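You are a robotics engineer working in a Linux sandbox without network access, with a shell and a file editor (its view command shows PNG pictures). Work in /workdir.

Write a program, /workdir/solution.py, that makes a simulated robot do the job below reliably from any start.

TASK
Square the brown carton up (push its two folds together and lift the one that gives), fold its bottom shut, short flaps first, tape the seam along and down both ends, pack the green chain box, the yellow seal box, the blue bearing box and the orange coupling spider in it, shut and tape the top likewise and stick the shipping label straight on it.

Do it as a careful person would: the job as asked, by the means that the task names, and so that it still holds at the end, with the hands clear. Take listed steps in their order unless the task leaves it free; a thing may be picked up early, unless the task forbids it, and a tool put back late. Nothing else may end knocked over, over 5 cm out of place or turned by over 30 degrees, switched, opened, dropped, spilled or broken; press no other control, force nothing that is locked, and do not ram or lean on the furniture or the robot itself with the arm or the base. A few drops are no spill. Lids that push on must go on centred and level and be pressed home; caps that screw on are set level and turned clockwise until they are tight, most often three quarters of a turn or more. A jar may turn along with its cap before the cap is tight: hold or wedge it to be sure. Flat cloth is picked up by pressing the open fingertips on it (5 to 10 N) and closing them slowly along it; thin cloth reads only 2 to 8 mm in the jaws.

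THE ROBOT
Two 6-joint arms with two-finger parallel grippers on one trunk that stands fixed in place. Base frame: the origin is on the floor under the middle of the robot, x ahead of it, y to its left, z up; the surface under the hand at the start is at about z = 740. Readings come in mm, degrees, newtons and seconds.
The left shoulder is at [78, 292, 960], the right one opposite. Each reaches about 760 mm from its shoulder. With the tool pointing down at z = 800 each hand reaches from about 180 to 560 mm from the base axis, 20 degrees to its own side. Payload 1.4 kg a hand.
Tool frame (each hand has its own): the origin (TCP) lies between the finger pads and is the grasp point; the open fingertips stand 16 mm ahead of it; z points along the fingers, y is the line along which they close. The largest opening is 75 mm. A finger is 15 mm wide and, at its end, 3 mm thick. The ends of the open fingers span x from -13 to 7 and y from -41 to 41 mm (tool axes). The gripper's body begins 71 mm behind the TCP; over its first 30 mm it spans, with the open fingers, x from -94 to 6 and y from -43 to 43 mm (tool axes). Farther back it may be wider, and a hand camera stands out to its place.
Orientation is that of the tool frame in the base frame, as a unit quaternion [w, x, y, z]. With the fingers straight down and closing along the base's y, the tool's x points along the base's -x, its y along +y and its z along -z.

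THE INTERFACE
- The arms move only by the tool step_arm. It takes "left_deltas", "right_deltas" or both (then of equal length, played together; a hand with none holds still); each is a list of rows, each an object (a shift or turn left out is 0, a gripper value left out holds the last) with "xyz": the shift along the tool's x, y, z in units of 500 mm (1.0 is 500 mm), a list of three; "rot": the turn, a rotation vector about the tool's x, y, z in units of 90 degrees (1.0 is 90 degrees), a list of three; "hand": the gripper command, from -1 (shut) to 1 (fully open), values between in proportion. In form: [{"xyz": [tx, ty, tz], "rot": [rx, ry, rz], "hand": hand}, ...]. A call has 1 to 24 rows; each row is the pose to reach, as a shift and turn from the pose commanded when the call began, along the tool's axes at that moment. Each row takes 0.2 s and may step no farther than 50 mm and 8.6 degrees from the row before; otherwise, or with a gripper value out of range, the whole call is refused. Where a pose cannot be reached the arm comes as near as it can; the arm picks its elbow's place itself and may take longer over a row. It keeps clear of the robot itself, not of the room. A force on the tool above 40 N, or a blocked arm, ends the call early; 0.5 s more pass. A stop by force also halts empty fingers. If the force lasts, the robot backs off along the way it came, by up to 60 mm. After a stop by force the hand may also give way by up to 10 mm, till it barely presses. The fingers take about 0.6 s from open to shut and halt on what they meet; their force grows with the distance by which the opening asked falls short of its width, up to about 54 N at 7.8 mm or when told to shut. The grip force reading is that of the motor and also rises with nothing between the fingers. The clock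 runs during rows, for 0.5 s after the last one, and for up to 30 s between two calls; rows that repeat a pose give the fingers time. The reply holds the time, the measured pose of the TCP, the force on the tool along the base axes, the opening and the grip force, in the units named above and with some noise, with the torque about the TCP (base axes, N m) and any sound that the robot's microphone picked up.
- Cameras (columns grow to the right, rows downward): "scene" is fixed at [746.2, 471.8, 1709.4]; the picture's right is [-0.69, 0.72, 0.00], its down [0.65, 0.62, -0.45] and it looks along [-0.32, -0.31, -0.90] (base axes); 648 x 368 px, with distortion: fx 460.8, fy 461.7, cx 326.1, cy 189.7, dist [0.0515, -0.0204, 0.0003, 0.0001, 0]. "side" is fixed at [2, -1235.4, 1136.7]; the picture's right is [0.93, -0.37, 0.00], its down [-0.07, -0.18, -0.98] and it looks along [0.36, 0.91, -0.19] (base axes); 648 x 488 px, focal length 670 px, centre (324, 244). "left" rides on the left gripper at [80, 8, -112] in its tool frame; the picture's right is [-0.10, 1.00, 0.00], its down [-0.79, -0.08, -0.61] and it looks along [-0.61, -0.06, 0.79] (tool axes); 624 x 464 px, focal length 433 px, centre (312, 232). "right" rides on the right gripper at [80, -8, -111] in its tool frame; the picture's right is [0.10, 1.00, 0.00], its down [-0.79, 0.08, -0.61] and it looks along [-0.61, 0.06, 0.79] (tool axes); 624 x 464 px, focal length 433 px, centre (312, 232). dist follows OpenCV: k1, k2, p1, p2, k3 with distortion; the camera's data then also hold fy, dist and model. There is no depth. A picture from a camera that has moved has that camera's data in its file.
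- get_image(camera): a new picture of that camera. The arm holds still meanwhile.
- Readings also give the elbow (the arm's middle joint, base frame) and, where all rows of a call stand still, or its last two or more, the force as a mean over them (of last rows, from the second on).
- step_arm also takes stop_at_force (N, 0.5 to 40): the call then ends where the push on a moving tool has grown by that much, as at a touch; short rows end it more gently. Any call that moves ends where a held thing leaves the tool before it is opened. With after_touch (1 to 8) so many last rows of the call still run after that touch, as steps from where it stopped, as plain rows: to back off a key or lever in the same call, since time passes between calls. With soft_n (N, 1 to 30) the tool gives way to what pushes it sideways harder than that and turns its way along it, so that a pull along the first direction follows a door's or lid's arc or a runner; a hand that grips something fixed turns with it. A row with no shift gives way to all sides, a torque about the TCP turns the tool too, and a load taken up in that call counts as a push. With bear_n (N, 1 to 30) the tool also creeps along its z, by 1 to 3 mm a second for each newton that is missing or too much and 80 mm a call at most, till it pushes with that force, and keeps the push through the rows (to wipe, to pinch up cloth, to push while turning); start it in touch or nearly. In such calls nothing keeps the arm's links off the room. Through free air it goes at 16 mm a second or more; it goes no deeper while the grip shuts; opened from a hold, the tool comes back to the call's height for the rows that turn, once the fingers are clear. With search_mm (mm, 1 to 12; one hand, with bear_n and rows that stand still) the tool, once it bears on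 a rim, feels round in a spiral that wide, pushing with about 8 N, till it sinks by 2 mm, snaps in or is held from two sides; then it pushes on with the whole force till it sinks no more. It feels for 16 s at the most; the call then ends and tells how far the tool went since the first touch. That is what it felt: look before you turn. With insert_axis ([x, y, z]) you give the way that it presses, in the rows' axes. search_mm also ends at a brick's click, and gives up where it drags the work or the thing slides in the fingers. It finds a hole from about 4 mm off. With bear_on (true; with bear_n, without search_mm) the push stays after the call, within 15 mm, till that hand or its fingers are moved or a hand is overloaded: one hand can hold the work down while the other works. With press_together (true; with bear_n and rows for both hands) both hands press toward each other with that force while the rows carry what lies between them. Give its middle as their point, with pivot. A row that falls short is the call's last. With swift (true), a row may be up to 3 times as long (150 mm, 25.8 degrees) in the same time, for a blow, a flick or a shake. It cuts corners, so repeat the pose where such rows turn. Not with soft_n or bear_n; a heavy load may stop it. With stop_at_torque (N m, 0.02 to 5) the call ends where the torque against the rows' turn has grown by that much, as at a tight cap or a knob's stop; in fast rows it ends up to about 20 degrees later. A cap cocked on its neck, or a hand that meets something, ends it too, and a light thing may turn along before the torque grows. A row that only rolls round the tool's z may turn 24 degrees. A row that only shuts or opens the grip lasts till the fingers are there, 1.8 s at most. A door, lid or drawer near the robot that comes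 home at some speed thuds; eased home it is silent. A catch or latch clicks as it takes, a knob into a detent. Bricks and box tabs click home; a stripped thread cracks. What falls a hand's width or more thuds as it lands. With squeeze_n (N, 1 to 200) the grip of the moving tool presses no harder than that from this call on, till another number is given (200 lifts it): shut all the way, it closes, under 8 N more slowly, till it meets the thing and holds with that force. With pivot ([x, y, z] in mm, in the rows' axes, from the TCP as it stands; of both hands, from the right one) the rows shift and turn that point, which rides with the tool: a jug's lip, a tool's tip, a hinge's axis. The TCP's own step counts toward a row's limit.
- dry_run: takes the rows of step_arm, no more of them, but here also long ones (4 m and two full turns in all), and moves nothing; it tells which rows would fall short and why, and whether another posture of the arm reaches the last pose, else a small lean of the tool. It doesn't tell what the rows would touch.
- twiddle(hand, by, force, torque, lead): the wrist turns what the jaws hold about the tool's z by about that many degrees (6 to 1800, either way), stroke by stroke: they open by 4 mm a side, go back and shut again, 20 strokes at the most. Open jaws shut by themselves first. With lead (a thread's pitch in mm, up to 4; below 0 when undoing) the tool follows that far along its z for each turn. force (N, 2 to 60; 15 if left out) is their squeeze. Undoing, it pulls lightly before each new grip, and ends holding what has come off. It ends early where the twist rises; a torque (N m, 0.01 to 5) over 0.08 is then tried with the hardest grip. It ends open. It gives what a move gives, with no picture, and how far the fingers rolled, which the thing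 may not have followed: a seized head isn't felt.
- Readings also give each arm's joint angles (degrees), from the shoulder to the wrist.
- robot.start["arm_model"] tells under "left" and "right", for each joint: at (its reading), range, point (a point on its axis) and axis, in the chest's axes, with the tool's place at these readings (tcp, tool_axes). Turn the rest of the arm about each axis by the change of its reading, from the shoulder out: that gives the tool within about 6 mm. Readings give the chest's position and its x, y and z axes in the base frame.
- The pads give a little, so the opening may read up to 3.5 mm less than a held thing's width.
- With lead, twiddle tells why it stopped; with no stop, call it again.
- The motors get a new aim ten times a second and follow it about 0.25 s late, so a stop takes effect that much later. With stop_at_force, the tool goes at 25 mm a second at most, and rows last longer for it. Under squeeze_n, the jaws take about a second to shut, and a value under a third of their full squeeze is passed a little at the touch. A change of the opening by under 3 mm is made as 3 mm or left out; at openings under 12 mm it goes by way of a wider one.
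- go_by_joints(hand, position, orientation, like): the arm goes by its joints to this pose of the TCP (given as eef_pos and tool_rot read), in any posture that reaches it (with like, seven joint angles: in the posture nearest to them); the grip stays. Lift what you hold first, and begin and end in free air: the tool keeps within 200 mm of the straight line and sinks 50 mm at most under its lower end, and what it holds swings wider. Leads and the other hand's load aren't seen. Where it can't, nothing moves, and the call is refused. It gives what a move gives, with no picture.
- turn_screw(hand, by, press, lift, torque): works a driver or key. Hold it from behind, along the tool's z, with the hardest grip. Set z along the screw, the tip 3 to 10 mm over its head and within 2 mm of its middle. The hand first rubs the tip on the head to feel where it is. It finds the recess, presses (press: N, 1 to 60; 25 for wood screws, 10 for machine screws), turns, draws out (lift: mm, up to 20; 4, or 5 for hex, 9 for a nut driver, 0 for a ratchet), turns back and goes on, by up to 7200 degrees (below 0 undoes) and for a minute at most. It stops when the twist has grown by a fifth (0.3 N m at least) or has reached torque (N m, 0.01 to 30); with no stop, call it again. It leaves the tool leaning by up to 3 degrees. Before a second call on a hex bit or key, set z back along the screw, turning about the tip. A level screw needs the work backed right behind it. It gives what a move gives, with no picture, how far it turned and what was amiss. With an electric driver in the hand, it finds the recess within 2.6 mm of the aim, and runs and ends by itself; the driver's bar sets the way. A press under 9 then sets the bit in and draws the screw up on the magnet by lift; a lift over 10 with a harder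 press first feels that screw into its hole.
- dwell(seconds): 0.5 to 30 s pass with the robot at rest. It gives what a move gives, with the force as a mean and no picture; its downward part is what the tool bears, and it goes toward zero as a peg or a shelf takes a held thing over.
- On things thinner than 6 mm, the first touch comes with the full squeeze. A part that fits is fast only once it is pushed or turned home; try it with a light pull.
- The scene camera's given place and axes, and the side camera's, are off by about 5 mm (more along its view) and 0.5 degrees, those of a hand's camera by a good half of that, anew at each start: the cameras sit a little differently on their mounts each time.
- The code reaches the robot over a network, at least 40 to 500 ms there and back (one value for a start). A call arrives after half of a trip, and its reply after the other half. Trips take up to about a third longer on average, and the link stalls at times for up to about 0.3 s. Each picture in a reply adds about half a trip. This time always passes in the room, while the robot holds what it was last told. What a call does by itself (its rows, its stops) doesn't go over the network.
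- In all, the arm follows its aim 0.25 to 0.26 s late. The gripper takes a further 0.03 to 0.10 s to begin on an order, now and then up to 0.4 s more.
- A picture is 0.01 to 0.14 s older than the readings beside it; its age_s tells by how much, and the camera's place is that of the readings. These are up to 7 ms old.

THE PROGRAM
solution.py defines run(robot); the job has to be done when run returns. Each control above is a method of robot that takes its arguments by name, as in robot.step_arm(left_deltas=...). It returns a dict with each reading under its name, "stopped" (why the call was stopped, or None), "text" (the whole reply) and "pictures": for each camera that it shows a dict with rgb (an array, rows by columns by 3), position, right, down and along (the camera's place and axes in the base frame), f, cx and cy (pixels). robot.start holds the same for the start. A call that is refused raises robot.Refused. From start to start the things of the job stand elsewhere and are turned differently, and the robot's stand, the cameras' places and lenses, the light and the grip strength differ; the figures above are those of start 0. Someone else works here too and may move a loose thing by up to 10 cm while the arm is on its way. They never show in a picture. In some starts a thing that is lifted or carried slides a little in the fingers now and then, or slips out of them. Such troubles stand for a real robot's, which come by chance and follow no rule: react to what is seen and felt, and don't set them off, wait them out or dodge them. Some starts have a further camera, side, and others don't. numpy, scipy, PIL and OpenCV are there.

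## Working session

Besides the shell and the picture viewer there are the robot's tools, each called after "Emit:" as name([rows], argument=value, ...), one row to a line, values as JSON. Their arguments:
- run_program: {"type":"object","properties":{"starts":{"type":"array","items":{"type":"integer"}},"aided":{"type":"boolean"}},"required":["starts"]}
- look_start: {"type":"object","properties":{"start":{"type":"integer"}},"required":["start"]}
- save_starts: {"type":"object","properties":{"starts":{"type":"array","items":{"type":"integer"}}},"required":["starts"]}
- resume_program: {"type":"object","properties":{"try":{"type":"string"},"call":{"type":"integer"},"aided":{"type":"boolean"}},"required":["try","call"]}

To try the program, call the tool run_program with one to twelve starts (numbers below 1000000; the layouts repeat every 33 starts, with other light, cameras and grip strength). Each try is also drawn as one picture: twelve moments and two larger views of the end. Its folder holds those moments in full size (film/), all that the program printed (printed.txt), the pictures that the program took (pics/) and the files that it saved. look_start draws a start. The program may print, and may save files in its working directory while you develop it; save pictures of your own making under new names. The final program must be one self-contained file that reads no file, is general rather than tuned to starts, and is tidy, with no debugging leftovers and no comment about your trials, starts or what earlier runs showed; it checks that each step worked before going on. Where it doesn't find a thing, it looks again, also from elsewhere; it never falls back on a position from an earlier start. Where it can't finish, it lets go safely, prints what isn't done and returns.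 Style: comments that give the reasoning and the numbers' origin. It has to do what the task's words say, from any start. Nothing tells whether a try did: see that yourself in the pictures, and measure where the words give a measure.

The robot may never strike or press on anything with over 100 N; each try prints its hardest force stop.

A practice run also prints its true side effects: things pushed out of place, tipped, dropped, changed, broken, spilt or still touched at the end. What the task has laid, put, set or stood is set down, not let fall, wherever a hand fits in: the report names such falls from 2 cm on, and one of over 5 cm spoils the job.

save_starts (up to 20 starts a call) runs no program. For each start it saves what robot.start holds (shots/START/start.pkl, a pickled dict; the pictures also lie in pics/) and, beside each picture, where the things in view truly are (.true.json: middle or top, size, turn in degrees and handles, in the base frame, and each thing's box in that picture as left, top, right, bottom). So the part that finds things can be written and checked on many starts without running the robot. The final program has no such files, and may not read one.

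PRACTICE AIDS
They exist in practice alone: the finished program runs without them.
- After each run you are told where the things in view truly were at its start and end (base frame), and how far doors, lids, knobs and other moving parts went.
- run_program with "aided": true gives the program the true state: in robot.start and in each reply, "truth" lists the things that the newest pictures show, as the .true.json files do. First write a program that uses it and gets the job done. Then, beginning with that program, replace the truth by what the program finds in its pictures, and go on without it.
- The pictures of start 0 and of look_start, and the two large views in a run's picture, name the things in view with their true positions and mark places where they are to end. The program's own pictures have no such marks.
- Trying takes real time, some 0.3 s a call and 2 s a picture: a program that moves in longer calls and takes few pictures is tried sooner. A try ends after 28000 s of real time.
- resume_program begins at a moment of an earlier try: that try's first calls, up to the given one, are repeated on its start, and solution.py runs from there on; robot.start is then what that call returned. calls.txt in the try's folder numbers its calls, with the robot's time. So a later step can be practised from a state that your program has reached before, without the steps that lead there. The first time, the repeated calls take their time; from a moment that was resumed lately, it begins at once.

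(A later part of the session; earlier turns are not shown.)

```bash
cd /workdir && cat src/g_handle.py src/h_carton.py
```

```text
# -------------------------------------------------------- moving loose things

class Grasp:
    """The tool's pose in the axes of the thing that it holds."""

    def __init__(self, p, R):
        self.p, self.R = p, R

    def aim(self, origin, axes, opening=None):
        return Aim(origin + axes @ self.p, axes @ self.R, opening)


def good_grasps(thing, leans=range(-45, 26, 5), rolls=(0, -10, 10), ahead=0):
    """Grasps across a good, with the fingertips 12 mm under its top and `ahead` of its middle."""
    def grasp(towards, R):
        return Grasp(Z * (GOODS[thing.name][3] - 12) + heading(towards) * ahead - R @ FINGERTIP + R @ X * 2, R)

    return [grasp(towards, tool(towards, lean, roll)) for roll in rolls for lean in leans
            for towards in range(0, 360, thing.kind.period)]


def carrying_grasps():
    """Grasps of the gun's handle with the camera toward its tail: the only ones in reach as it first lies."""
    return [Grasp(vec(-90, HANDLE_Y, HANDLE_HEIGHT), tool(180, -lean)) for lean in (15, 25, 35, 45)]


# With the camera toward the roller, the wrist can follow the whole stroke of the tape.
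TAPING_GRASP = Grasp(vec(-85, HANDLE_Y, HANDLE_HEIGHT - 2), tool(0, 15))


def gape(thing):
    return min(75, thing.kind.width + 26)


def ease(rig, arm, thing, poses, grasp):
    """For many poses of a thing: the room (degrees of joint travel or mm, at most 14) that the hand has to take
    it there with this grasp."""
    axes = turn(Z * poses[:, 2:])
    p = np.column_stack([poses[:, :2], np.full(len(poses), TABLE)]) + axes @ grasp.p
    q, spare = arm.ik(np.stack([p, p + 60 * Z]), np.stack([axes @ grasp.R] * 2))
    room = np.minimum(spare.min(0), 14)
    fair = room > 0
    if fair.any():
        gap = rig.clearance(arm, q[:, fair], gape(thing), [thing], REST, low=True).min(0)
        room[fair] = np.minimum(room[fair], gap + 6)
    return room


def usable(rig, arm, thing, grasps):
    """Those grasps that can be made where the thing lies, the easiest and most upright first."""
    rooms = [ease(rig, arm, thing, thing.pose[None], grasp)[0] for grasp in grasps]
    ranks = [room - 4 * grasp.R[2, 2] - 25 * abs(grasp.R[2, 1]) for room, grasp in zip(rooms, grasps)]
    return [grasps[k] for k in np.argsort(ranks)[::-1] if rooms[k] > 4]


def free_poses(rig, thing, keep_off, side):
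    """Poses on one side of the bench in which a thing lies safely, clear of the others and of these boxes."""
    bench = rig.bench
    poses = np.stack(np.meshgrid(np.arange(bench.front + 40, 740, 15), side * np.arange(60, 700, 15),
                                 np.arange(-180, 180, 10 if thing.kind.period == 360 else 15)), -1).reshape(-1, 3)
    poses = poses[bench.bears(poses, 65)]
    outline = np.concatenate([patch(vec(x, y, 10), (length / 2, width / 2), 0, 6)
                              for x, y, length, width, _ in thing.kind.bulk])
    for box, gap in [(box, 14) for box in rig.boxes([thing])] + [(box, 0) for box in keep_off]:
        near = box.distance(np.insert(poses[:, :2], 2, TABLE + 10, 1)) < norm(outline).max() + gap
        points = outline @ np.swapaxes(turn(Z * poses[near, 2:]), 1, 2) + np.insert(poses[near, :2], 2, TABLE, 1)[:, None]
        near[near] = box.distance(points).min(1) < gap
        poses = poses[~near]
    return poses


def plan_move(rig, arm, thing, grasps, keep_off, later):
    """A grasp, and a free pose at which the thing can be set down with it and be taken with one of `later`."""
    poses = free_poses(rig, thing, keep_off, arm.side)
    poses = poses[np.argsort(norm(poses[:, :2] - thing.pose[:2]))]
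    best = (4, None, None)
    for batch in np.array_split(poses, len(poses) // 600 + 1) if len(poses) else ():
        again = np.max([ease(rig, arm, thing, batch, grasp) for grasp in later], 0)
        batch, again = batch[again > 4], again[again > 4]
        for grasp in grasps[:8] if len(batch) else ():
            room = np.minimum(again, ease(rig, arm, thing, batch, grasp))
            if room.max() > best[0] + 1:
                best = room.max(), grasp, batch[room.argmax()]
        if best[0] > 11:
            break
    return best[1:]


def hover(rig, arm, points, R):
    """A picture of points from nearly the posture in which the hand will work there: the arm errs as it will then."""
    for distance in vec(1, 0.85) * (170 + 0.7 * norm(np.ptp(points, axis=0))):
        # Seen 24 degrees off the fingers' line, they are in the upper half of the picture.
        aim = Aim(points.mean(0) - R @ (vec(80, 0, -112) + distance * vec(-sin(24), 0, cos(24))), R, 75)
        spare, gap = rig.room({arm: [aim]})
        if spare > 4 and gap > 15:
            rig.go(arm, aim)
            return snap(rig, arm)
    return look(rig, arm, points, (240, 360), 60)


def pick(rig, arm, thing, grasp):
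    """Take a thing and lift it. False if it is not where it was, or was missed."""
    before = thing.pose.copy()
    if not sight(rig, thing, hover(rig, arm, thing.points(), thing.axes @ grasp.R)):
        find(rig, arm, thing)
        return False
    thing.pose[2] = before[2] + wrap(thing.pose[2] - before[2], thing.kind.period)
    if norm(thing.pose - before) > 20 or ease(rig, arm, thing, thing.pose[None], grasp)[0] < 1:
        return False
    above, near, at = (grasp.aim(thing.point(z=z), thing.axes, gape(thing)) for z in (60, 22, 0))
    rig.go(arm, above)
    rig.move({arm: near}, 15)
    rig.settle({arm: near}, 2.0, 2)
    if rig.move({arm: at}, 8) and norm(arm.pose[0] - at.p) < 8:
        rig.grip(arm, 0, squeeze_n=thing.kind.squeeze)
        if abs(arm.opening - thing.kind.width) < 7:
            balls = np.concatenate([patch(box.middle, box.half - box.half[2] / 2, thing.pose[2], 3) for box in thing.boxes()])
            radii = np.repeat([box.half[2] * 1.2 for box in thing.boxes()], 9)
            arm.held, arm.load = thing, np.column_stack([(balls - at.p) @ at.R, radii])
            rig.shift({arm: 60 * Z}, 15)
            return True
    rig.grip(arm, gape(thing), squeeze_n=200)
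    rig.move({arm: above}, 15)
    return False


def put(rig, arm, grasp, pose):
    """Set the held thing down at a pose on the bench and lift the hand off it."""
    thing, origin, axes = arm.held, vec(*pose[:2], TABLE), turn(Z * pose[2])
    rig.go(arm, grasp.aim(origin + 60 * Z, axes))
    thing.pose[:] = pose
    near = grasp.aim(origin + 14 * Z, axes)
    rig.move({arm: near}, 15)
    rig.settle({arm: near}, 2.5, 2)
    rig.move({arm: grasp.aim(origin - 2 * Z, axes)}, 5, hold=1)
    rig.release(arm)
    rig.grip(arm, gape(thing), squeeze_n=200)
    rig.shift({arm: 65 * Z}, 12)


def draw_near(rig, arm, thing):
    """Drag a good that no grasp reaches toward the arm's base, with the shut fingertips pressed on its top."""
    find(rig, arm, thing)
    top = thing.point(z=GOODS[thing.name][3])
    home = bearing(arm.base - top)
    drags = [heading(home + off) * length for length in (110, 70) for off in (0, 25, -25, 50, -50, 80, -80)]
    outline, others = thing.points() - Z * 10, [box for box in rig.boxes([thing]) if box.half[2] > 0]
    for drag in sorted(drags, key=lambda drag: min(box.distance(outline + drag * t).min()
                                                   for box in others for t in (0.3, 0.6, 1)) < 8):
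        for R in (tool(home + off, -lean, roll) for off, lean, roll in
                  ((0, 40, 0), (0, 48, 0), (70, 20, 55), (-70, 20, -55), (70, 20, 65), (-70, 20, -65))):
            way = [at_tip(top + Z * 30, R, 0), at_tip(top, R, 0, -8 * Z), at_tip(top + drag, R, 0, -8 * Z),
                   at_tip(top + drag, R, 0), at_tip(top + drag + Z * 50, R, 0)]
            if min(rig.room({arm: way}, [thing])) > 3:
                rig.go(arm, way[0])
                rig.settle({arm: way[0]}, 2.5, 2)
                rig.move({arm: way[1:]}, 10)
                thing.pose[:2] += drag[:2] * 0.8
                return find(rig, arm, thing)
    raise Trouble(f'the {thing.name} is out of reach')


def set_aside(rig, arm, thing, grasps, keep_off, *wishes):
    """Move a thing to a free place from which it can be taken again; each wish is a list of grasps for that."""
    for _ in range(6):
        try:
            fit_ones = usable(rig, arm, thing, grasps)
            if not fit_ones and thing.name in GOODS:
                draw_near(rig, arm, thing)
                continue
            grasp, pose = next((plan for plan in (plan_move(rig, arm, thing, fit_ones, keep_off, later)
                                                  for later in wishes) if plan[0]), (None, None))
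            if grasp is None:
                break
            if pick(rig, arm, thing, grasp):
                return put(rig, arm, grasp, pose)
        except Slipped:
            recover(rig, arm, thing)
    raise Trouble(f'the {thing.name} could not be moved aside')


def recover(rig, arm, thing):
    """Find a thing that has just left the fingers."""
    thing.pose[:2] = arm.pose[0][:2]
    rig.grip(arm, 75, squeeze_n=200)
    rig.shift({arm: 50 * Z})
    find(rig, arm, thing)


def in_the_way(thing, boxes):
    return min(box.distance(thing.points() - 5 * Z).min() for box in boxes) < 0


# ------------------------------------------------------- squaring and turning

SEAM = 160.0     # the seam's heading for taping: the one at which the right wrist reaches the whole stroke


def match(shots, carton, span, swing, opened, flaps):
    """A copy of the carton fitted to the shots, and the share of its edges that they show."""
    seen = carton.moved(carton.pose)
    for shot in shots:
        shot.wobble[:] = 0
    search(shots, seen, span, range(-swing, swing + 1, 3), 3 + span / 70, 12)
    unknowns = [(seen.pose, vec(8, 8, 4)), (seen.opened, opened), (seen.flaps, flaps)]
    unknowns += [(shot.wobble, WOBBLE) for shot in shots]
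    share = fit(shots, seen, unknowns, (16, 12, 8, 5, 3, 3))
    for k in np.flatnonzero(np.broadcast_to(flaps, 8) > 10):
        sweep(shots, seen, seen.flaps, k, np.arange(0, 110, 2.5))
        share = fit(shots, seen, unknowns, (5, 3))
    return share, seen


def watch(rig, carton, opened=0.0, flaps=0.0, otherwise=()):
    """Measure the carton's pose with the free hands' cameras, and with it its squareness and flaps, given these
    spreads. If it is not seen at once, it is sought farther afield, and also lying as one of `otherwise`."""
    for span, swing, distance in ((24, 9, (300, 430)), (130, 36, (380, 500)), (220, 90, (420, 560))):
        shots = [look(rig, arm, carton.points(), distance, 40) for arm in rig.arms if not arm.held]
        share, seen = max((match(shots, guess, span, swing, opened, flaps) for guess in [carton, *otherwise * (span > 24)]),
                          key=lambda found: found[0])
        if share > 0.55:
            vars(carton).update(vars(seen))
            return shots
    raise Trouble('the carton is not seen as it should be')


def roomiest(rig, carton, options):
    """The hands' ways with the most room, each hand's taken from any of the options, and that room.
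    15 degrees or mm are as good as more, and then the earlier option wins."""
    def room(ways):
        return min(15, *rig.room(ways, [carton]))

    own = [sorted(({arm: ways[arm]} for ways in options), key=room, reverse=True)[:3] for arm in options[0]]
    best = max(({**a, **b} for a in own[0] for b in own[-1]) if len(own) > 1 else own[0], key=room)
    return best, room(best)


def best_ways(rig, carton, options):
    ways, room = roomiest(rig, carton, options)
    if room < -2:
        raise Trouble('there is no room to work on the carton')
    return ways


def bring(rig, aims):
    """Bring both hands to their aims through free air, in whichever order is free."""
    order = sorted(aims, key=lambda arm: rig.clearance(rig.other(arm), rig.other(arm).q,
                                                       partner=arm.ik(aims[arm].p, aims[arm].R)[0]), reverse=True)
    first, second = order[0], rig.other(order[0])
    if second not in aims or rig.clearance(second, second.q, partner=first.ik(aims[first].p, aims[first].R)[0]) < 15:
        rig.go(second, REST)
    for arm in order:
        rig.go(arm, aims[arm])


def part(ways, first, last=None):
    """One aim of each hand's way, or a stretch of them."""
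    return {arm: way[first] if last is None else way[first:last] for arm, way in ways.items()}


def on_bench(point, R, height):
    """Where the shut fingertips are when their lowest corner is so high above the bench at this point."""
    return vec(*point[:2], TABLE + height + np.abs(R[2, :2]) @ (6, 3))


def sliding(rig, carton, goal, across, pitch):
    """Ways to slide the flat or the shut carton between the fingertips, set on it along the heading `across`."""
    lengthwise, ways = abs(wrap(across - carton.pose[2], 180)) < 45, {}
    if carton.opened[0] < 45:
        half, level, roll, force = (LONG + SHORT) / 2 if lengthwise else HINGE[LONG] + FLAP, 1, 22, 3
    else:
        half, level, roll, force = SHORT / 2 + BOARD + 3, 62, 32, 6
    for arm in rig.arms:
        def aim(share, off, height, push=0):
            pose = carton.pose + (goal - carton.pose) * share
            line = across + pose[2] - carton.pose[2]
            out, R = heading(line) * arm.side, tool(line + 90, -pitch, roll * arm.side)
            return at_tip(on_bench(pose[:2] + out[:2] * (half + off), R, level + height), R, 0, -out * push)

        ways[arm] = ([aim(0, 16, 50), aim(0, 16, 11), aim(0, 14, 0), aim(0, 0, 0, force)]
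                     + [aim(share, 0, 0, force) for share in np.linspace(0, 1, 7)[1:]] + [aim(1, 14, 1), aim(1, 20, 70)])
    return ways


def slide(rig, carton, goal, across):
    ways = best_ways(rig, carton, [sliding(rig, carton, goal, across, pitch) for pitch in (0, 12, 24, 36)])
    bring(rig, part(ways, 0))
    rig.move(part(ways, 1), 15)
    rig.settle(part(ways, 1))
    rig.move(part(ways, 2), 6)
    rig.settle(part(ways, 2), 1.0, 2)
    rig.move(part(ways, 3), 6, hold=1)
    rig.move(part(ways, 4, -2), 14, hold=1)
    rig.move(part(ways, -2, 99), 12)
    carton.pose = goal
    watch(rig, carton)


def flat_goals(rig, carton):
    """Where the flat carton goes, step by step: it is turned by 45 degrees at a time, and only where its corners
    (219 mm from its middle) miss the card (420 mm behind the bench's edge)."""
    spot, yaw = rig.bench.spot, -90 + wrap(carton.pose[2] + 90)
    turning = vec(min(spot[0], rig.bench.front + 170), spot[1] + 40)
    return [vec(*turning, angle) for angle in (yaw, (yaw - 90) / 2)] * int(abs(yaw + 90) > 40) + [vec(spot[0], spot[1] + 40, -90)]


def clear_the_way(rig, carton):
    """Move the gun and the goods out of the reach of the carton and of the hands that work on it."""
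    spot = rig.bench.spot
    keep_off = [Box(spot + (-20, 40, 0), (175, 305, 100))]
    poses = [carton.pose] + flat_goals(rig, carton)
    for a, b in zip(poses, poses[1:]):
        for pose in np.linspace(a, a + (b - a) * (1, 1, 0) + (0, 0, wrap(b[2] - a[2])), 4):
            keep_off.append(Box((*pose[:2], TABLE), (245 if len(poses) == 2 else 205, 145 if len(poses) == 2 else 190, 100), turn(Z * pose[2])))
    gun, goods = rig.things[0], [thing for thing in rig.things if thing.name in GOODS]
    if in_the_way(gun, keep_off):
        set_aside(rig, rig.right, gun, carrying_grasps(), keep_off, [TAPING_GRASP], carrying_grasps())
    rig.go(rig.right, REST, 75)
    for good in sorted(goods, key=lambda good: norm(good.point() - rig.left.base)):
        if in_the_way(good, keep_off):
            set_aside(rig, rig.left, good, good_grasps(good), keep_off, good_grasps(good, [15], [0]),
                      good_grasps(good, [-30, -15, 0], [0]))


def slide_flat(rig, carton):
    """Bring the flat carton to the work spot, its folds to the sides and its bottom flaps toward the robot."""
    watch(rig, carton)
    for _ in range(6):
        goals = flat_goals(rig, carton)
        goal = goals[0] if len(goals) == 1 or norm(goals[0][:2] - carton.pose[:2]) > 30 else goals[1]
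        spin = wrap(goal[2] - carton.pose[2])
        if len(goals) == 1 and norm(goal[:2] - carton.pose[:2]) < 18 and abs(spin) < 6:
            return
        spin = np.clip(spin, -50, 50)
        across = 90 + wrap(carton.pose[2] + spin / 2, 90) - spin / 2
        slide(rig, carton, vec(*goal[:2], carton.pose[2] + spin), across)
    raise Trouble('the flat carton could not be slid to the work spot')
```

```bash
cd /workdir && cat src/l_tape.py src/n_label.py src/z_dev.py dev/s9.py
```

```text
# -------------------------------------------------------------------- taping

DOWN = 50.0     # how far the tape goes down the end walls; the card shows about 45 mm


class InHand:
    """The gun as it sits in a hand: `slip` holds how far the grasp is shifted and turned, in the gun's axes."""

    def __init__(self, arm, planned):
        self.arm, self.planned, self.slip = arm, planned, np.zeros(6)
        self.beside = []

    @property
    def grasp(self):
        return Grasp(self.planned.p + self.slip[:3], turn(self.slip[3:]) @ self.planned.R)

    def point(self, local):
        (p, R), grasp = self.arm.pose, self.grasp
        return p + R @ grasp.R.T @ (local - grasp.p)

    def blocks(self):
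        axes = self.arm.pose[1] @ self.grasp.R.T
        return self.beside + [(self.point(middle - Z * TABLE), axes @ own, half)
                              for middle, own, half in Thing('tape gun').blocks()]

    def measure(self, rig, carton, sides):
        """Measure it against the carton, with both in the other hand's pictures: the tape sticks only within about
        12 mm of the seam, and the two arms together err as much. False if it is not made out."""
        gun = [self.point(vec(x, y, 29)) for x, y in ((108, -60), (100, -40), (55, -30), (0, -55), (0, 55))]
        points = np.vstack([gun * 2, patch(carton.middle + Z * HINGE[LONG], (LONG / 2, SHORT / 2), carton.lengthwise(0), 3)])
        shots = [look(rig, rig.other(self.arm), points, (330, 440), 20, side) for side in sides]
        for shot in shots:
            shot.hiding = [part[:-len(self.arm.load)] for part in shot.hiding]
        cameras = [(shot.wobble, 4 * WOBBLE) for shot in shots] + [(carton.flaps, upper_flaps(carton, 3, 0))]
        fit(shots, carton, cameras, (24, 16, 10, 6, 4))
        self.beside = []
        for k, span in ((4, 30), (0, 24), (1, 14), (4, 30)):
            sweep(shots, self, self.slip, k, np.arange(-span, span + 1, 2.0))
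        slip = [(self.slip, vec(8, 8, 8, 2, 4, 2))]
        share = fit(shots, self, slip, (12, 8, 5, 3), 5.0)
        self.beside = carton.blocks()
        return min(share, fit(shots, self, slip + cameras[:-1], (4, 3, 3), 5.0)) > 0.42


def take_gun(rig, gun):
    keep_off = [Box(rig.bench.spot, (190, 230, 100))]
    for _ in range(4):
        if not usable(rig, rig.right, gun, [TAPING_GRASP]):
            set_aside(rig, rig.right, gun, carrying_grasps(), keep_off, [TAPING_GRASP])
        if pick(rig, rig.right, gun, TAPING_GRASP):
            return InHand(rig.right, TAPING_GRASP)
    raise Trouble('the tape gun could not be picked up')


class Stroke:
    """The gun's way over the carton. Places are those of the roller's axis: `u` along the seam from its middle,
    `z` above the carton's top. The gun leans toward where it goes; `push` acts that way and `press` downward."""

    END = LONG / 2 + BOARD + ROLLER_RADIUS

    def __init__(self, rig, carton, held):
        self.rig, self.carton, self.held = rig, carton, held
        self.seam = carton.lengthwise(SEAM)
        self.along, self.top = heading(self.seam), carton.middle + Z * (HINGE[LONG] + BOARD)

    def aim(self, u, z, lean, push=0, press=0):
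        axes = frame(np.cross(Z, self.along), x=-Z * cos(lean) - self.along * sin(lean))
        force = self.along * push - Z * press
        # The pads let the roller give way by 1.7 mm a newton, which the readings do not show.
        roller = self.top + self.along * u + Z * z + axes[:, 1] * 1.7 * (force @ axes[:, 1])
        aim = self.held.grasp.aim(roller - axes @ ROLLER, axes)
        aim.pushes = [(roller, force), (roller - axes @ (ROLLER + (20, 10, -29)), Z * GUN_WEIGHT)]
        return aim

    def roll(self, *stages, step=5):
        """Go through the stages and trim out the roller's error across its push. Returns how far it has gone
        beyond the last one along the push."""
        arm = self.rig.right
        if not self.rig.move({arm: [self.aim(*stage) for stage in stages]}, step, hold=1):
            raise Trouble('the tape gun was stopped')
        roller, force = self.aim(*stages[-1]).pushes[0]
        error, way = roller - self.held.point(ROLLER), force / max(norm(force), 0.01)
        self.rig.correct(arm, np.clip(0.6 * (error - way * (error @ way)), -5, 5))
        return -error @ way

    def hold(self, u, aside, tools, opening, force):
        """Press the flaps down with the left hand at a point of the top; returns its aim there."""
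        rig, arm = self.rig, self.rig.left
        point = self.top + self.along * u + heading(self.seam - 90) * aside
        ways = best_ways(rig, self.carton, [
            {arm: [at_tip(point + Z * up, tool(self.seam, -pitch, roll), opening, -Z * force * (up == 0))
                   for up in ((75, 60, 0) if opening else (50, 15, 0))]} for pitch, roll in tools])
        rig.go(arm, ways[arm][0])
        rig.move(part(ways, 1), 12)
        rig.settle(part(ways, 1), 2.0, 2)
        rig.move(part(ways, 2), 8, hold=2)
        # A carton that stands on its flaps sways with the hand.
        rig.correct(arm, (point - arm.tip) * (1, 1, 0))
        rig.move(part(ways, 2), hold=1)
        return ways[arm][2]

    def let_go(self, hold):
        """Take the left hand off, away from the gun that leans over it."""
        tip = hold.pushes[0][0]
        self.rig.move({self.rig.left: [at_tip(tip + self.along * u + Z * up, hold.R) for u, up in ((0, 12), (30, 30), (55, 60))]}, 10)

    def up_the_wall(self):
        u, radius = -self.END, ROLLER_RADIUS
        self.roll((u - 25, -DOWN, 12), step=12)
        self.roll((u - 10, -DOWN, 12))
        self.roll((u, -DOWN, 12, 3.5))
        self.roll((u, -DOWN / 2, 12, 3.5), step=4)
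        self.roll((u, -4, 12, 3.5), step=4)
        self.roll((u + 3, 8, 12, 3), (u + 8, radius, 12, 2.2, 1), (u + 14, radius, 12, 1.2, 2.5), (u + 26, radius, 13, 0, 3.5), step=3)

    def along_the_top(self, *places):
        for u, lean in places:
            self.top -= Z * self.roll((u, ROLLER_RADIUS, lean, 0, 4))

    def down_the_wall(self):
        for u in np.arange(-20, 20, 4) + self.END:
            if self.roll((u, ROLLER_RADIUS, 48, 0, 4), step=4) > 9:
                break
        else:
            raise Trouble('the roller does not find the edge')
        # Pushed at the wall, the leaning gun rides up by some 10 mm, and must not get back on the edge.
        u = self.END - 3
        self.roll((u + 5, -18, 48), step=4)
        for z, push in ((-18, 2.5), (-20, 3.5), (-DOWN * 0.7, 3.5), (-DOWN, 3.5)):
            u -= self.roll((u, z, 48, -push), step=4)
        return u

    def cut(self, u):
        """Tip the gun toward the wall till its blade, 25 mm ahead of the roller, parts the tape."""
        for lean in range(44, 19, -4):
            self.rig.heard.clear()
            self.roll((u - ROLLER_RADIUS + max(ROLLER_RADIUS, 25 * cos(lean) - 11 * sin(lean)), -DOWN, lean, -2))
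            if 'snap' in ' '.join(self.rig.heard):
                break
        self.roll((self.END + 30, -30, 30))
        self.roll((self.END + 40, 60, 25), step=15)

    def run(self):
        """One strip, from the far wall to the near one. The left hand holds both flaps shut till the tape does,
        and then keeps the carton from sliding."""
        rig, ready = self.rig, (-self.END - 25, 25, 12)
        rig.go(rig.right, self.aim(-self.END - 40, 50, 12))
        self.roll(ready)
        self.roll(ready)
        for sides in ((-10, -50), (-30, -70)):
            if self.held.measure(rig, self.carton, self.seam + vec(*sides)):
                break
            self.held.slip[:] = 0
        hold = self.hold(80, 0, [(35, 0), (45, 0), (25, 0)], 62, 14)
        self.up_the_wall()
        self.along_the_top((-75, 14), (-45, 15), (-15, 15))
        self.let_go(hold)
        hold = self.hold(-10, 58, [(pitch, roll) for pitch in (25, 35, 15) for roll in (24, 32)], 0, 12)
        self.along_the_top((15, 22), (40, 32), (65, 41), (88, 48))
        self.cut(self.down_the_wall())
        self.let_go(hold)


def shows_tape(rig, arm, carton, points, out):
    """Whether the strip covers these points of the face that looks `out`. It is redder and yellower than the card
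    beside it by 0.7 to 1.6, but gloss can hide that from one side."""
    taped, across = np.zeros(len(points), bool), heading(carton.lengthwise(SEAM) + 90)
    for _ in range(3):
        shot = look(rig, arm, np.vstack([points, carton.middle + Z * 50]), (240, 380), 60 if out is Z else 15, facing=out)
        fit([shot], carton, [(shot.wobble, 3 * WOBBLE)], (10, 6, 4))
        # The strip is 48 mm wide, and the seam's own crack shows through its middle.
        places = points[:, None] + across * vec(-16, -12, -8, 8, 12, 16, -50, -42, -34, 34, 42, 50)[:, None]
        pixels = project(shot.camera, places.reshape(-1, 3))[0].reshape(len(points), -1, 2)
        warmth = shot.sample(shot.hues, pixels)[..., 1:].sum(-1)
        taped |= (np.median(warmth[:, :6], 1) - np.median(warmth[:, 6:], 1) > 0.3) & lookup(shot.clear, pixels).all(1)
        if taped.all():
            return True
    return False


def bare_stretches(rig, carton):
    """Those of the seam and the end walls under it that lack tape."""
    along, top = heading(carton.lengthwise(SEAM)), carton.middle + Z * (HINGE[LONG] + BOARD)
    stretches = {'seam': (rig.left, Z, top + np.linspace(-96, 96, 25)[:, None] * along)}
    for name, arm, out in (('near end', rig.left, along), ('far end', rig.right, -along)):
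        stretches[name] = arm, out, top + out * (LONG / 2 + BOARD) - np.linspace(12, 36, 5)[:, None] * Z
    return [name for name, (arm, out, points) in stretches.items() if not shows_tape(rig, arm, carton, points, out)]


def tape_seam(rig, carton):
    gun = rig.things[0]
    for _ in range(3):
        rig.go(rig.left, REST)
        held = take_gun(rig, gun)
        Stroke(rig, carton, held).run()
        put(rig, rig.right, TAPING_GRASP, gun.pose.copy())
        longs = upper_flaps(carton, 1, 0) > 0
        carton.flaps[longs] = 90
        watch(rig, carton, flaps=12 * longs)
        bare = bare_stretches(rig, carton)
        if not bare and carton.flaps[longs].min() > 84:
            carton.flaps[upper_flaps(carton, 1, 1) > 0] = 90
            return
    raise Trouble('the tape does not stick on the ' + ' and the '.join(bare or ['flaps']))


def shut(rig, carton):
    """Fold the upper flaps, the short ones first, and tape them."""
    turn_to(rig, carton, rig.bench.spot, 90)
    fold_short_flaps(rig, carton)
    turn_to(rig, carton, rig.bench.spot, SEAM)
    fold_long_flaps(rig, carton)
    tape_seam(rig, carton)


# ----------------------------------------------------------------- labelling

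PINCH = 14.0    # how much of the label's free end, which overhangs the feeder by 22 mm, is taken
DIP = 38.0      # how far the fingers point down; flatter, the slider of the jaws would meet the carton


def pinching(ahead, side):
    """Tool axes for fingers that point along a heading and close from above and below."""
    return tool(ahead - 90 * side, 0, (90 - DIP) * side)


def peeling(feeder, side):
    """The right hand's way to the label's free end, and up with it at 55 degrees."""
    R, free = pinching(feeder.pose[2], side), LABEL_LENGTH - PINCH
    path = ((-45, 25, 34), (-24, 0, 34), (0, 0, 34), (free * (1 - cos(55)), free * sin(55), 0), (free * 0.6, free + 45, 0))
    return [at_tip(feeder.point(PINCH - LABEL_LENGTH / 2 + x, 0, LABEL_HEIGHT + z), R, opening) for x, z, opening in path]

import pickle,os,io,time,traceback
np.set_printoptions(precision=1,suppress=True,linewidth=200)
LOG=open('log.txt','w'); T0=time.time()
def P(*a): print(*a,file=LOG,flush=True)
class Counted:
    def __init__(s,r,n=0): s._r=r; s.n=n; s.start=r.start; s.Refused=r.Refused; s.truth={t['name']:t for t in r.start.get('truth',[])}; s.fresh=dict(s.truth); s.t=r.start.get('time_s',0)
    def __getattr__(s,k):
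        f=getattr(s._r,k)
        def g(**a):
            s.n+=1; r=f(**a); T={t['name']:t for t in r.get('truth',[])}
            if k!='get_image' and 'left_eef_pos' in r:
                s.t=r['time_s']
                ex={k_[:40]:v for k_,v in r.items() if not k_.startswith(('left_','right_','chest','left joints','right joints','hardest','stops so')) and k_ not in('arm_model','time_s','text','pictures','truth','stopped')}
                who='/'.join(fr.name for fr in traceback.extract_stack()[:-1] if fr.name not in('run','play','g','<module>','<listcomp>') and 'solution' in fr.filename)[-60:]
                with open('trace.txt','a') as f_: print(s.n,round(r['time_s']),who,*[f"{h[0].upper()}{np.round(r[h+'_eef_pos']).astype(int)} F{np.round(r[h+'_force']).astype(int)} g{r[h+'_grip_width']:.0f}" for h in('left','right')],r.get('stopped') or '',ex or '',file=f_)
                if r.get('stopped') or (ex and not(list(ex)==['heard'] and set(ex['heard'].split(', '))<={'rip','snap'})): P(' !',s.n,who[-40:],(r.get('stopped') or '')[:70],str(ex or '')[:130])
            s.truth.update(T); s.fresh=dict(s.fresh,**T) if k=='get_image' else T
            return r
        return g
class Pk(pickle.Pickler):
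    def persistent_id(s,o):
        if isinstance(o,Counted): return 'ROBOT'
        if isinstance(o,type) and o.__name__ in('Rig','Arm','Box','Thing','Carton','Bench','Grasp','Aim','Shot') : return o.__name__
def dump(o,f):
    with open(f,'wb') as f: Pk(f).dump(o)
def load(f,robot=None):
    u=pickle.Unpickler(open(f,'rb')); u.persistent_load=lambda k: robot if k=='ROBOT' else globals()[k]; return u.load()
def mark(rig,name):
    rig.wait(0.5); rep,rig.reply=rig.reply,{}; dump((rig.robot.n,rig,rig.robot.truth),name+'.pkl'); rig.reply=rep
    P('MARK',name,rig.robot.n,'t=%.0f real=%.0f'%(rig.robot.t,time.time()-T0))
_snap=snap
def snap(rig,arm):
    s=_snap(rig,arm)
    with open('shots.pkl','ab') as f: pickle.dump((rig.robot.n,arm.name,s.reading,cv2.imencode('.jpg',s.rgb,[1,97])[1],s.hiding),f)
    return s
def spy(name,show):
    f=globals()[name]
    def g(*a,**k):
        r=f(*a,**k); P('  ',name,a[0].robot.n if isinstance(a[0],Rig) else '',show(r,*a,**k)); return r
    globals()[name]=g
def tr(rig,name):
    t=rig.robot.truth.get({'tape gun':'red tape gun','label feeder':'shipping label'}.get(name,name)); 
    return (np.round(t.get('centre',t.get('top'))).astype(int).tolist(),t['yaw']) if t else ''
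def angles(rig):
    return ' '.join(''.join(w[0] for w in n.split()[2:])+f"={t['now']:.0f}" for n,t in sorted(rig.robot.truth.items()) if 'now' in t and 'carton' in n and (abs(t['now'])>2.5) and ('flap' in n or 'left wall' in n))
_fit=fit; SHARE=[0]
def fit(*a,**k): SHARE[0]=_fit(*a,**k); return SHARE[0]
spy('sight',lambda r,rig,t,s:f'{t.name[:6]} {r} {SHARE[0]:.2f} {t.pose} {tr(rig,t.name)}')
spy('pick',lambda r,rig,a,t,g:f'{t.name[:6]} {r} g{a.opening:.0f}')
spy('put',lambda r,rig,a,g,p:f'{p}')
spy('watch',lambda r,rig,c,*a,**k:f'{SHARE[0]:.2f} {c.pose} op{c.opened} {np.round(c.flaps).astype(int) if c.flaps.any() else ""} | {angles(rig)}')
FROM=None; UNTIL=None
def run(robot):
    r=Counted(robot)
    try:
        if FROM:
            r.n,rig,T=load('/workdir/runs/'+FROM+'.pkl',r); r.truth=dict(T,**r.truth); rig.reply={}
        else: rig=Rig(r)
        main(rig)
    except Exception:
        P(traceback.format_exc()[-700:])
        try: mark(rig,'crash')
        except Exception: pass
def steps(rig,*L):
    for f in L:
        f(rig,*rig.things[-1:]); mark(rig,f.__name__)
def verbose(show):
    """log a line after every play()"""
    f=Rig.play
    def g(rig,*a,**k):
        r=f(rig,*a,**k); who=[fr.name for fr in traceback.extract_stack()[:-1] if 'solution' in fr.filename and fr.name not in('move','g','shift','grip')][-1]
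        if who not in('go',): P('   ',rig.robot.n,who,show(rig))
        return r
    Rig.play=g
def peek(rig,cam='scene'):
    rig.robot.get_image(camera=cam); c=rig.robot.truth.get('brown carton',{}); return f"{np.round(c.get('centre',0)).astype(int)} {angles(rig)}"
def gunlog():
    f=Stroke.roll
    def roll(s,*a,**k):
        rig=s.rig; n=len(rig.heard); e=f(s,*a,**k); r=s.held.point(ROLLER)-s.carton.middle-Z*(HINGE[LONG]+BOARD)
        P('     roll',rig.robot.n,np.round(a[-1]).astype(int).tolist(),np.round([r@s.along,r@heading(s.seam-90),r[2]]).astype(int).tolist(),round(e),*rig.heard[n:])
        return e
    Stroke.roll=roll
_measure=InHand.measure
def measure(s,rig,*a):
    r=_measure(s,rig,*a); P('   measure',rig.robot.n,r,'%.2f'%SHARE[0],s.slip); return r
InHand.measure=measure
spy('bare_stretches',lambda r,*a:r)
FROM='054_start17/peeled'
def main(rig):
    carton=rig.things[-1]; feeder=rig.things[1]; arm=rig.right; left=rig.left; side=-1
    def lab():
        peek(rig); T=rig.robot.truth; t=T['shipping label']; c=np.add(T['brown carton']['centre'],T['brown carton back wall']['centre'])/2; a=heading(T['brown carton']['yaw']); r=t['centre']-c
        return np.round([r@a,r@np.cross(Z,a),r[2]]),round(wrap(t['yaw']+90-T['brown carton']['yaw'],180)),t['tilt'],t['foot_top_z'],c
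    ahead=carton.lengthwise(40); mid=carton.middle+Z*(HINGE[LONG]+BOARD)+heading(ahead-90)*33; R=pinching(ahead,side); d=heading(ahead)
    def lay(a,up=0,op=0): return at_tip(mid+d*(57-99*cos(a))+Z*(99*sin(a)+up),R,op)
    rig.go(arm,lay(48,35)); rig.settle({arm:lay(48,35)}); P(lab())
    look(rig,left,patch(mid+Z*30,(70,50),ahead),(260,360),55); mark(rig,'above')
    for a in (48,40,30,20,10,3):
        rig.move({arm:lay(a)},6,hold=1); P(a,arm.tip-mid,lab()); snap(rig,left)
    def dab(u,up,f=0): return at_tip(mid+d*u+Z*up,tool(ahead+90,-15,0),0,-Z*f)
    def dab(u,up,f=0): return at_tip(mid+d*u+Z*up,tool(ahead+90,-20,20),0,-Z*f)
    P(rig.room({left:[dab(u,z) for u in(45,-48) for z in(0,40)]},[carton]),rig.clearance(left,left.ik(dab(30,0).p,dab(30,0).R)[0],0,[carton],low=True))
    rig.go(left,dab(40,40)); rig.move({left:dab(40,12)},12); rig.settle({left:dab(40,12)},2,2); rig.move({left:dab(40,0,7)},6,hold=2); P(left.tip-mid,lab()); snap(rig,arm); mark(rig,'held')
    rig.grip(arm,12,squeeze_n=200); P(lab()); snap(rig,arm)
    for back,up in ((12,5),(30,9),(50,30)):
        rig.move({arm:at_tip(mid+d*(-42-back)+Z*up,R,12)},5,hold=1); P(back,arm.force,lab()); snap(rig,arm)
    rig.go(arm,REST)
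    for u in (40,52,24,8,-8,-24,-38,-50):
        rig.move({left:[dab(u,12),dab(u,0,7),dab(u,0,7),dab(u,12)]},6)
    P(lab()); rig.move({left:dab(-50,50)}); look(rig,left,patch(mid,(90,60),ahead),(240,320),35); mark(rig,'done')
```

```bash
cd /workdir && cat src/i_square.py src/j_tip.py src/k_flaps.py
```

```text
def at_fold(arm, carton, point, force=None, tilt=42, pitch=0, opening=5):
    """Aim that sets the upper edge of the fingertips on a point of a fold; a flat face would lock the fold."""
    R = tool(carton.pose[2] - 90, -pitch, tilt * arm.side)
    opening = opening if arm.name == 'right' else 0
    return at_tip(point + (3 + opening / 2) * arm.side * R[:, 1], R, opening, force)


def fold_point(arm):
    return arm.tip - (3 + arm.opening / 2) * arm.side * arm.pose[1][:, 1]


def take_folds(rig, carton, tilt):
    """Bring the fingertips up against both folds. The push has a lever of only 3 mm there and must meet the hinge
    lines within 2 mm. They lie 3.4 and 8.6 mm high, so the tips slide in along the bench, the left ones shut
    and the right ones 5 mm apart: tilted, their upper edges then have just these heights."""
    def aims(gap, up, down=0, push=0):
        return {arm: at_fold(arm, carton, vec(*carton.pose[:2], levels[arm] + up) - along * arm.side * (half + gap),
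                             along * arm.side * push - Z * down, tilt) for arm in rig.arms}

    along, half = carton.axes[:, 0], (LONG + SHORT * cos(carton.opened[0])) / 2
    levels = {rig.left: TABLE + 6 * sin(tilt), rig.right: TABLE + 11 * sin(tilt)}
    best_ways(rig, carton, [{arm: [aim] for arm, aim in aims(18, 0).items()}])
    bring(rig, aims(18, 55))
    rig.move(aims(18, 10), 15)
    rig.settle(aims(18, 10))
    rig.move(aims(18, -2, 2.5), 5, hold=2)
    levels = {arm: fold_point(arm)[2] for arm in rig.arms}
    if carton.opened[0] > 4:
        levels[rig.right] += SHORT * (sin(carton.opened[0]) - sin(2)) + 2
    rig.move(aims(12, 0, 1.5), 5, hold=1)
    rig.move({arm: [aims(0, 0, 1.5, push)[arm] for push in (0, 6)] for arm in rig.arms}, 4, hold=1)


def push_folds(rig, carton, tilt):
    """Push the folds together and lift the right one. Returns the left fold's place if the carton opens."""
    left, right = rig.arms
    a, c = fold_point(left), fold_point(right)

    def push(rise, force):
        low = a + Z * 5 * (rise > 0)
        line = unit(vec(*c[:2], max(c[2], a[2] + 5 + rise)) - low)
        return {left: at_fold(left, carton, low, line * force, tilt),
                right: at_fold(right, carton, low + line * norm(c - a), -line * force, tilt)}

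    # Lifted, the upper layer's weight no longer holds it shut, and it gives at 10 to 13 N; over 22 the tips slip.
    for force in (7, 10, 13, 16):
        rig.move(push(28, force), 8, hold=2)
    before = norm(left.tip - right.tip)
    for force in (10, 19):
        rig.move(push(95, force), 8, hold=2)
        # Opened that far, the folds are 20 mm closer; far more means that a tip has slipped off.
        closer = before - norm(left.tip - right.tip)
        if closer > 11:
            return a if closer < 55 and fold_point(left)[2] < a[2] + 35 else None
    rig.move(push(95, 6), 12)
    rig.move(push(0, 4), 10)
    return None


def swing_open(rig, carton, a):
    """Lead the right fold round the lower corner till the carton leans over to the left as far as it goes (135
    degrees): from there it springs back to about square."""
    left, right = rig.arms
    along = carton.axes[:, 0]

    def corner(angle, reach=SHORT):
        return a + along * (LONG + reach * cos(angle)) + Z * reach * sin(angle)

    def lead(angle, push, press):
        force = unit(a - corner(angle)) * push + unit(corner(angle, 0) - corner(angle)) * press
        share = np.clip((angle - 45) / 45, 0, 1)
        return at_fold(right, carton, corner(angle, SHORT + 3 * share), force, 42 - 10 * share, 15 * share)

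    def lean_on(angle, press, reach=SHORT + 4):
        return at_fold(right, carton, corner(angle, reach), -Z * press - along * press / 9, 32, 15)

    stages = ((50, 7, 2), (60, 5, 3), (70, 4, 5), (80, 4, 7), (90, 3, 9))
    rig.move({left: [at_fold(left, carton, a + Z, along * push) for _, push, _ in stages],
              right: [lead(*stage) for stage in stages]}, 10, hold=1)
    rig.move({left: [at_fold(left, carton, a - along * 15 + Z * 4), at_fold(left, carton, a - along * 40 + Z * 90, tilt=25)],
              right: [lean_on(92, 10)] * 2}, 14)
    rig.go(left, REST, 75)
    rig.move({right: [lean_on(angle, 9) for angle in range(100, 141, 10)]}, 8)
    rig.wait(7)
    rig.move({right: [lean_on(angle, 3) for angle in range(130, 95, -10)]
              + [lean_on(90, 0, SHORT + 8), lean_on(82, 0, SHORT + 20), lean_on(80, 0, SHORT + 60)]}, 10)
    carton.pose[:2], carton.opened[0] = (a + along * LONG / 2)[:2], 88


def square_up(rig, carton):
    for tilt in (42, 47, 37, 42, 52):
        take_folds(rig, carton, tilt)
        a = push_folds(rig, carton, tilt)
        if a is not None:
            swing_open(rig, carton, a)
            watch(rig, carton, opened=8)
            return
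        rig.move({arm: [at_fold(arm, carton, fold_point(arm) - carton.axes[:, 0] * arm.side * 15 + Z * up) for up in (0, 60)]
                  for arm in rig.arms}, 12)
        carton.opened[0] = 6
        watch(rig, carton, opened=6)
        slide_flat(rig, carton)
    raise Trouble('the folds did not give')


def tipping(rig, carton, place, pitch, swing, roll, nearer):
    """Ways to take the carton between the shut fingertips by its left and right walls, turn it over by a quarter,
    near side up, and set it down at a place; and the carton as it then lies. Pressed at the walls' middles, it does
    not shear; `nearer` moves the tips from there toward the side that ends on top. The wrists turn it by `swing`
    degrees in the air, which is as far as they go, and then roll it the rest of the way over its lowest edge."""
    start, across = carton.middle, bearing(carton.wall(Y)[2])
    ahead, corners = heading(across - 90), carton.corners() - start
    edge = ahead * (corners @ ahead).max() + Z * (TABLE - start[2])

    def turned(angle):
        return turn(Z * (90 - across) * min(1, angle / swing)) @ turn(heading(across) * angle)

    def aim(arm, angle, rise, gap=0, force=0):
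        _, wall, out = carton.wall(Y * arm.side)
        spin, share = turned(angle), min(1, angle / swing)
        foot = (1 - share) * (start + edge) + share * (place + turned(90) @ edge)
        R = turned(min(angle, swing)) @ tool(across + 90, -pitch, roll * arm.side)
        point = vec(*foot[:2], TABLE + rise) + spin @ (wall - start - edge + out * (BOARD / 2 + gap) - ahead * nearer)
        return at_tip(point + 3 * arm.side * R[:, 1], R, 0, -spin @ out * force)

    ways = {arm: [aim(arm, 0, 0, 32), aim(arm, 0, 0, 14), aim(arm, 0, 0, 0, 1), aim(arm, 0, 0, 0, 8)]
            + [aim(arm, angle, 18, 0, 8) for angle in np.linspace(0, swing, 8)]
            + [aim(arm, angle, -3, 0, 8) for angle in np.linspace(swing, 90, 4)]
            + [aim(arm, 90, -1, 2), aim(arm, 90, 0, 15), aim(arm, 90, 0, 30)] for arm in rig.arms}
    return ways, Carton((*place[:2], 0), turned(90) @ carton.axes, carton.opened[0], carton.flaps)


def tip_over(rig, carton, places, nearer=0):
    """Turn the carton over by a quarter, to the first of these places that the hands reach with ease."""
    best = (-2, None, None)
    for place in places:
        for swing in (84, 74, 64):
            options = [tipping(rig, carton, place, pitch, swing, roll, nearer)
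                       for roll in (38, 46) for pitch in (60, 70, 50, 80)]
            ways, room = roomiest(rig, carton, [ways for ways, _ in options])
            if best[0] < 8 and room > best[0] + 2:
                best = room, ways, options[0][1]
        if best[0] >= 8:
            break
    _, ways, after = best
    if ways is None:
        raise Trouble('there is no room to turn the carton over')
    bring(rig, part(ways, 0))
    rig.move(part(ways, 1), 15)
    rig.settle(part(ways, 1), 2.5, 2)
    rig.move(part(ways, 2, 4), 8, hold=1)
    rig.move(part(ways, 4, -7), 14, hold=1)
    rig.move(part(ways, -7, -3), 6, hold=1)
    rig.move(part(ways, -3, 99), 10)
    before = carton.moved(after.pose + (0, 0, carton.pose[2]))
    carton.pose, carton.attitude = after.pose, after.attitude
    watch(rig, carton, opened=3, flaps=3 * (carton.flaps < 45), otherwise=[before])


def stand(rig, carton, bottom):
    """Tip the carton till its bottom faces up (1) or down (-1)."""
    for _ in range(6):
        if carton.axes[2, 2] * bottom > 0.9:
            return
        lying = abs(carton.axes[2, 2]) < 0.5
        # Its far side must stay clear of the card, and its near side on the bench.
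        x = max(rig.bench.spot[0] - 20 * (not lying), rig.bench.front + 120)
        tip_over(rig, carton, [vec(x + dx, 20, TABLE) for dx in (0, -20)], 20 * (lying and bottom < 0))
    raise Trouble('the carton could not be turned over')


def turning(rig, carton, place, spin, along, side, lean, shift):
    """The left hand's way to take the standing carton by a flap that runs along a heading, and slide and spin it."""
    start, (_, hinge, _) = carton.middle, carton.flap(heading(along + side))

    def aim(share, up, opening):
        tip = hinge - start + Z * (FLAP - 26 + up) + heading(along) * shift
        middle, turned = vec(*(start + (place - start) * share)[:2], start[2]), turn(Z * spin * share)
        return at_tip(middle + turned @ tip, turned @ tool(along, -lean), opening)

    return {rig.left: [aim(0, 60, 36), aim(0, 0, 36)] + [aim(share, 0, 0) for share in np.linspace(0, 1, 8)]
            + [aim(1, 0, 36), aim(1, 60, 36)]}


def turn_to(rig, carton, place, seam):
    """Bring the standing carton to a place, with its length along the heading `seam`."""
    for _ in range(4):
        was = carton.lengthwise(seam)
        spin = seam - was
        if abs(spin) < 7 and norm((place - carton.middle)[:2]) < 15:
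            return
        ways = best_ways(rig, carton, [
            turning(rig, carton, place, spin, along, side, lean, shift) for along in was + vec(0, 180, 90, 270)
            for shift in (20, -20, -50) for lean in (35, 45, 25) for side in (90, -90)
            if carton.flaps[carton.flap(heading(along + side))[0]] < 15])
        bring(rig, part(ways, 0))
        rig.settle(part(ways, 0), 2.5, 2)
        rig.move(part(ways, 1), 12)
        rig.grip(rig.left, 0, squeeze_n=18)
        rig.move(part(ways, 2, -2), 16, hold=1)
        rig.settle(part(ways, -3), 2.5, 1)
        rig.grip(rig.left, 36, squeeze_n=200)
        rig.move(part(ways, -1), 15)
        carton.pose = vec(*place[:2], carton.pose[2] + spin)
        watch(rig, carton, opened=3, flaps=upper_flaps(carton, 3, 0))
    raise Trouble('the carton could not be turned')


def upper_flaps(carton, long, short):
    """A value for each of the eight flaps: these for the upper ones, 0 for the lower."""
    return np.roll([long, short, long, short, 0, 0, 0, 0], 4 * int(carton.axes[2, 2] < 0))


def on_flap(hinge, inward, angle, reach, off=0.0):
    """A point on or off a flap's outer face, and the way to push there."""
    normal = inward * cos(angle) - Z * sin(angle)
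    return hinge + (inward * sin(angle) + Z * cos(angle)) * reach - normal * (BOARD / 2 + off), normal


def creasing(arm, carton, overfold, pitch):
    """One hand's way to fold a short flap. A crease springs back by over 60 degrees, so the inner finger leads the
    flap into the carton, the outer one goes down outside the wall, and the two pinch the crease."""
    k, hinge, inward = carton.flap(Y * arm.side)
    near = bearing(inward) - 90 * arm.side
    R, hinge = tool(near, -pitch), hinge + heading(near) * 15
    jaws, depth = 64, 28

    def lead(angle, off=0, force=5):
        point, normal = on_flap(hinge, inward, angle, 52, off)
        return at_tip(point - inward * (jaws / 2 + 3), R, jaws, normal * force)

    def pinch(opening, outside):
        return at_tip(hinge - Z * depth + inward * (opening / 2 - outside), R, opening, -Z * 4)

    first = max(0, carton.flaps[k] - 15)
    shut = BOARD + (BOARD + depth * sin(180 - overfold)) / cos(180 - overfold) - 2.5
    above, away = (at_tip(hinge + Z * 110 + inward * inside, tool(near, -pitch - 14), jaws) for inside in (-55, 16))
    return ([above if first < 30 else away, lead(first, 24 if first < 30 else 10, 0), lead(first, 6, 1)]
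            + [lead(angle) for angle in np.linspace(first + 10, 100, 7)]
            + [pinch(jaws, 16), pinch(40, 7), pinch(shut, 2), pinch(40, 7), pinch(jaws, 16), lead(100, 0, 3), lead(75, 10, 0), away])


def fold_short_flaps(rig, carton):
    """Fold both short flaps till they stay level: below 85 degrees they would jam the long ones."""
    overfold = {arm: 157 for arm in rig.arms}
    for _ in range(4):
        ways = best_ways(rig, carton, [{arm: creasing(arm, carton, overfold[arm], pitch) for arm in rig.arms}
                                       for pitch in (17, 22)])
        bring(rig, part(ways, 0))
        rig.move(part(ways, 1), 15)
        rig.settle(part(ways, 1), 2.0, 2)
        rig.move(part(ways, 2, -7), 9, hold=1)
        rig.move(part(ways, -7, -5), 4, hold=8, squeeze_n=200)
        rig.move(part(ways, -5, 99), 10)
        numbers = {arm: carton.flap(Y * arm.side)[0] for arm in rig.arms}
        carton.flaps[list(numbers.values())] = 88
        watch(rig, carton, opened=3, flaps=upper_flaps(carton, 3, 12))
        if all(carton.flaps[k] > 84.5 for k in numbers.values()):
            return
        for arm, k in numbers.items():
            overfold[arm] = np.clip(overfold[arm] + 91 - carton.flaps[k], 130, 172)
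    raise Trouble('the short flaps do not stay folded')


def fold_long_flap(rig, carton, arm):
    """Push a long flap shut while the other hand backs the light carton at the wall just opposite. The flap takes
    up to 9 N, and the tip slides on it unless the push is square to it. So the hand goes in small steps, each from
    the angle reached and with the force that it took."""
    seam, back = carton.lengthwise(SEAM), rig.other(arm)
    _, hinge, inward = carton.flap(heading(seam - 90 * arm.side))

    def aims(tools, angle, force=0, off=0, up=0, slid=0):
        point, normal = on_flap(hinge + Z * up + inward * slid, inward, angle, np.interp(angle, (30, 80), (58, 48)), off + 2)
        wall = hinge + inward * (SHORT + 1.5 * BOARD + 2 + off + slid * (off > 0)) + Z * (up - 16)
        return {arm: at_tip(point, tools[arm], 0, normal * force),
                back: at_tip(wall, tools[back], 0, -inward * force * max(0.15, cos(angle)))}

    def ways(pitch, roll):
        tools = {hand: tool(seam, -pitch, roll * hand.side) for hand in rig.arms}
        stages = [aims(tools, 0, 0, 30, 30), aims(tools, 0, 0, 14)] + [aims(tools, angle, 7) for angle in (0, 45, 90)]
        return {hand: [stage[hand] for stage in stages] for hand in rig.arms}

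    way = best_ways(rig, carton, [ways(pitch, roll) for pitch in (30, 40, 20) for roll in (42, 36, 50)])
    tools = {hand: way[hand][0].R for hand in rig.arms}
    bring(rig, part(way, 0))
    rig.move(part(way, 1), 12)
    rig.settle(part(way, 1), 2.0, 2)
    angle, force, slid = 0, 2.0, 0
    for _ in range(32):
        goal = min(90, angle + np.interp(angle, (25, 50), (6, 12)))
        rig.move(aims(tools, goal, force, slid=slid), 6)
        slid = (back.tip - hinge) @ inward - (SHORT + 1.5 * BOARD + 2)
        inside, high = (arm.tip - hinge) @ inward - slid, (arm.tip - hinge)[2]
        angle = math.degrees(math.atan2(inside, high)) + 3
        if angle > 84 or not 25 < math.hypot(inside, high) < FLAP + 4:
            break
        force = np.clip(force + 0.25 * (goal - angle), 2, 13)
    if angle > 84:
        rig.move(aims(tools, 92, 9, slid=slid), 6, hold=8)
    stages = [aims(tools, angle * 0.75, 2, slid=slid), aims(tools, angle * 0.5, 0, 8, slid=slid),
              aims(tools, angle * 0.4, 0, 40, 25)]
    rig.move({hand: [stage[hand] for stage in stages] for hand in rig.arms}, 10)
    carton.pose[:2] += inward[:2] * slid


def fold_long_flaps(rig, carton):
    """Crease both long flaps. They spring back to about 52 degrees, from where one hand can shut both."""
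    for _ in range(5):
        flaps = {arm: carton.flap(heading(SEAM - 90 * arm.side))[0] for arm in rig.arms}
        left = [arm for arm, k in flaps.items() if carton.flaps[k] < 43]
        if not left:
            return
        for arm in left:
            fold_long_flap(rig, carton, arm)
            carton.flaps[flaps[arm]] = 52
        watch(rig, carton, opened=3, flaps=upper_flaps(carton, 12, 0))
    raise Trouble('the long flaps do not fold')
```

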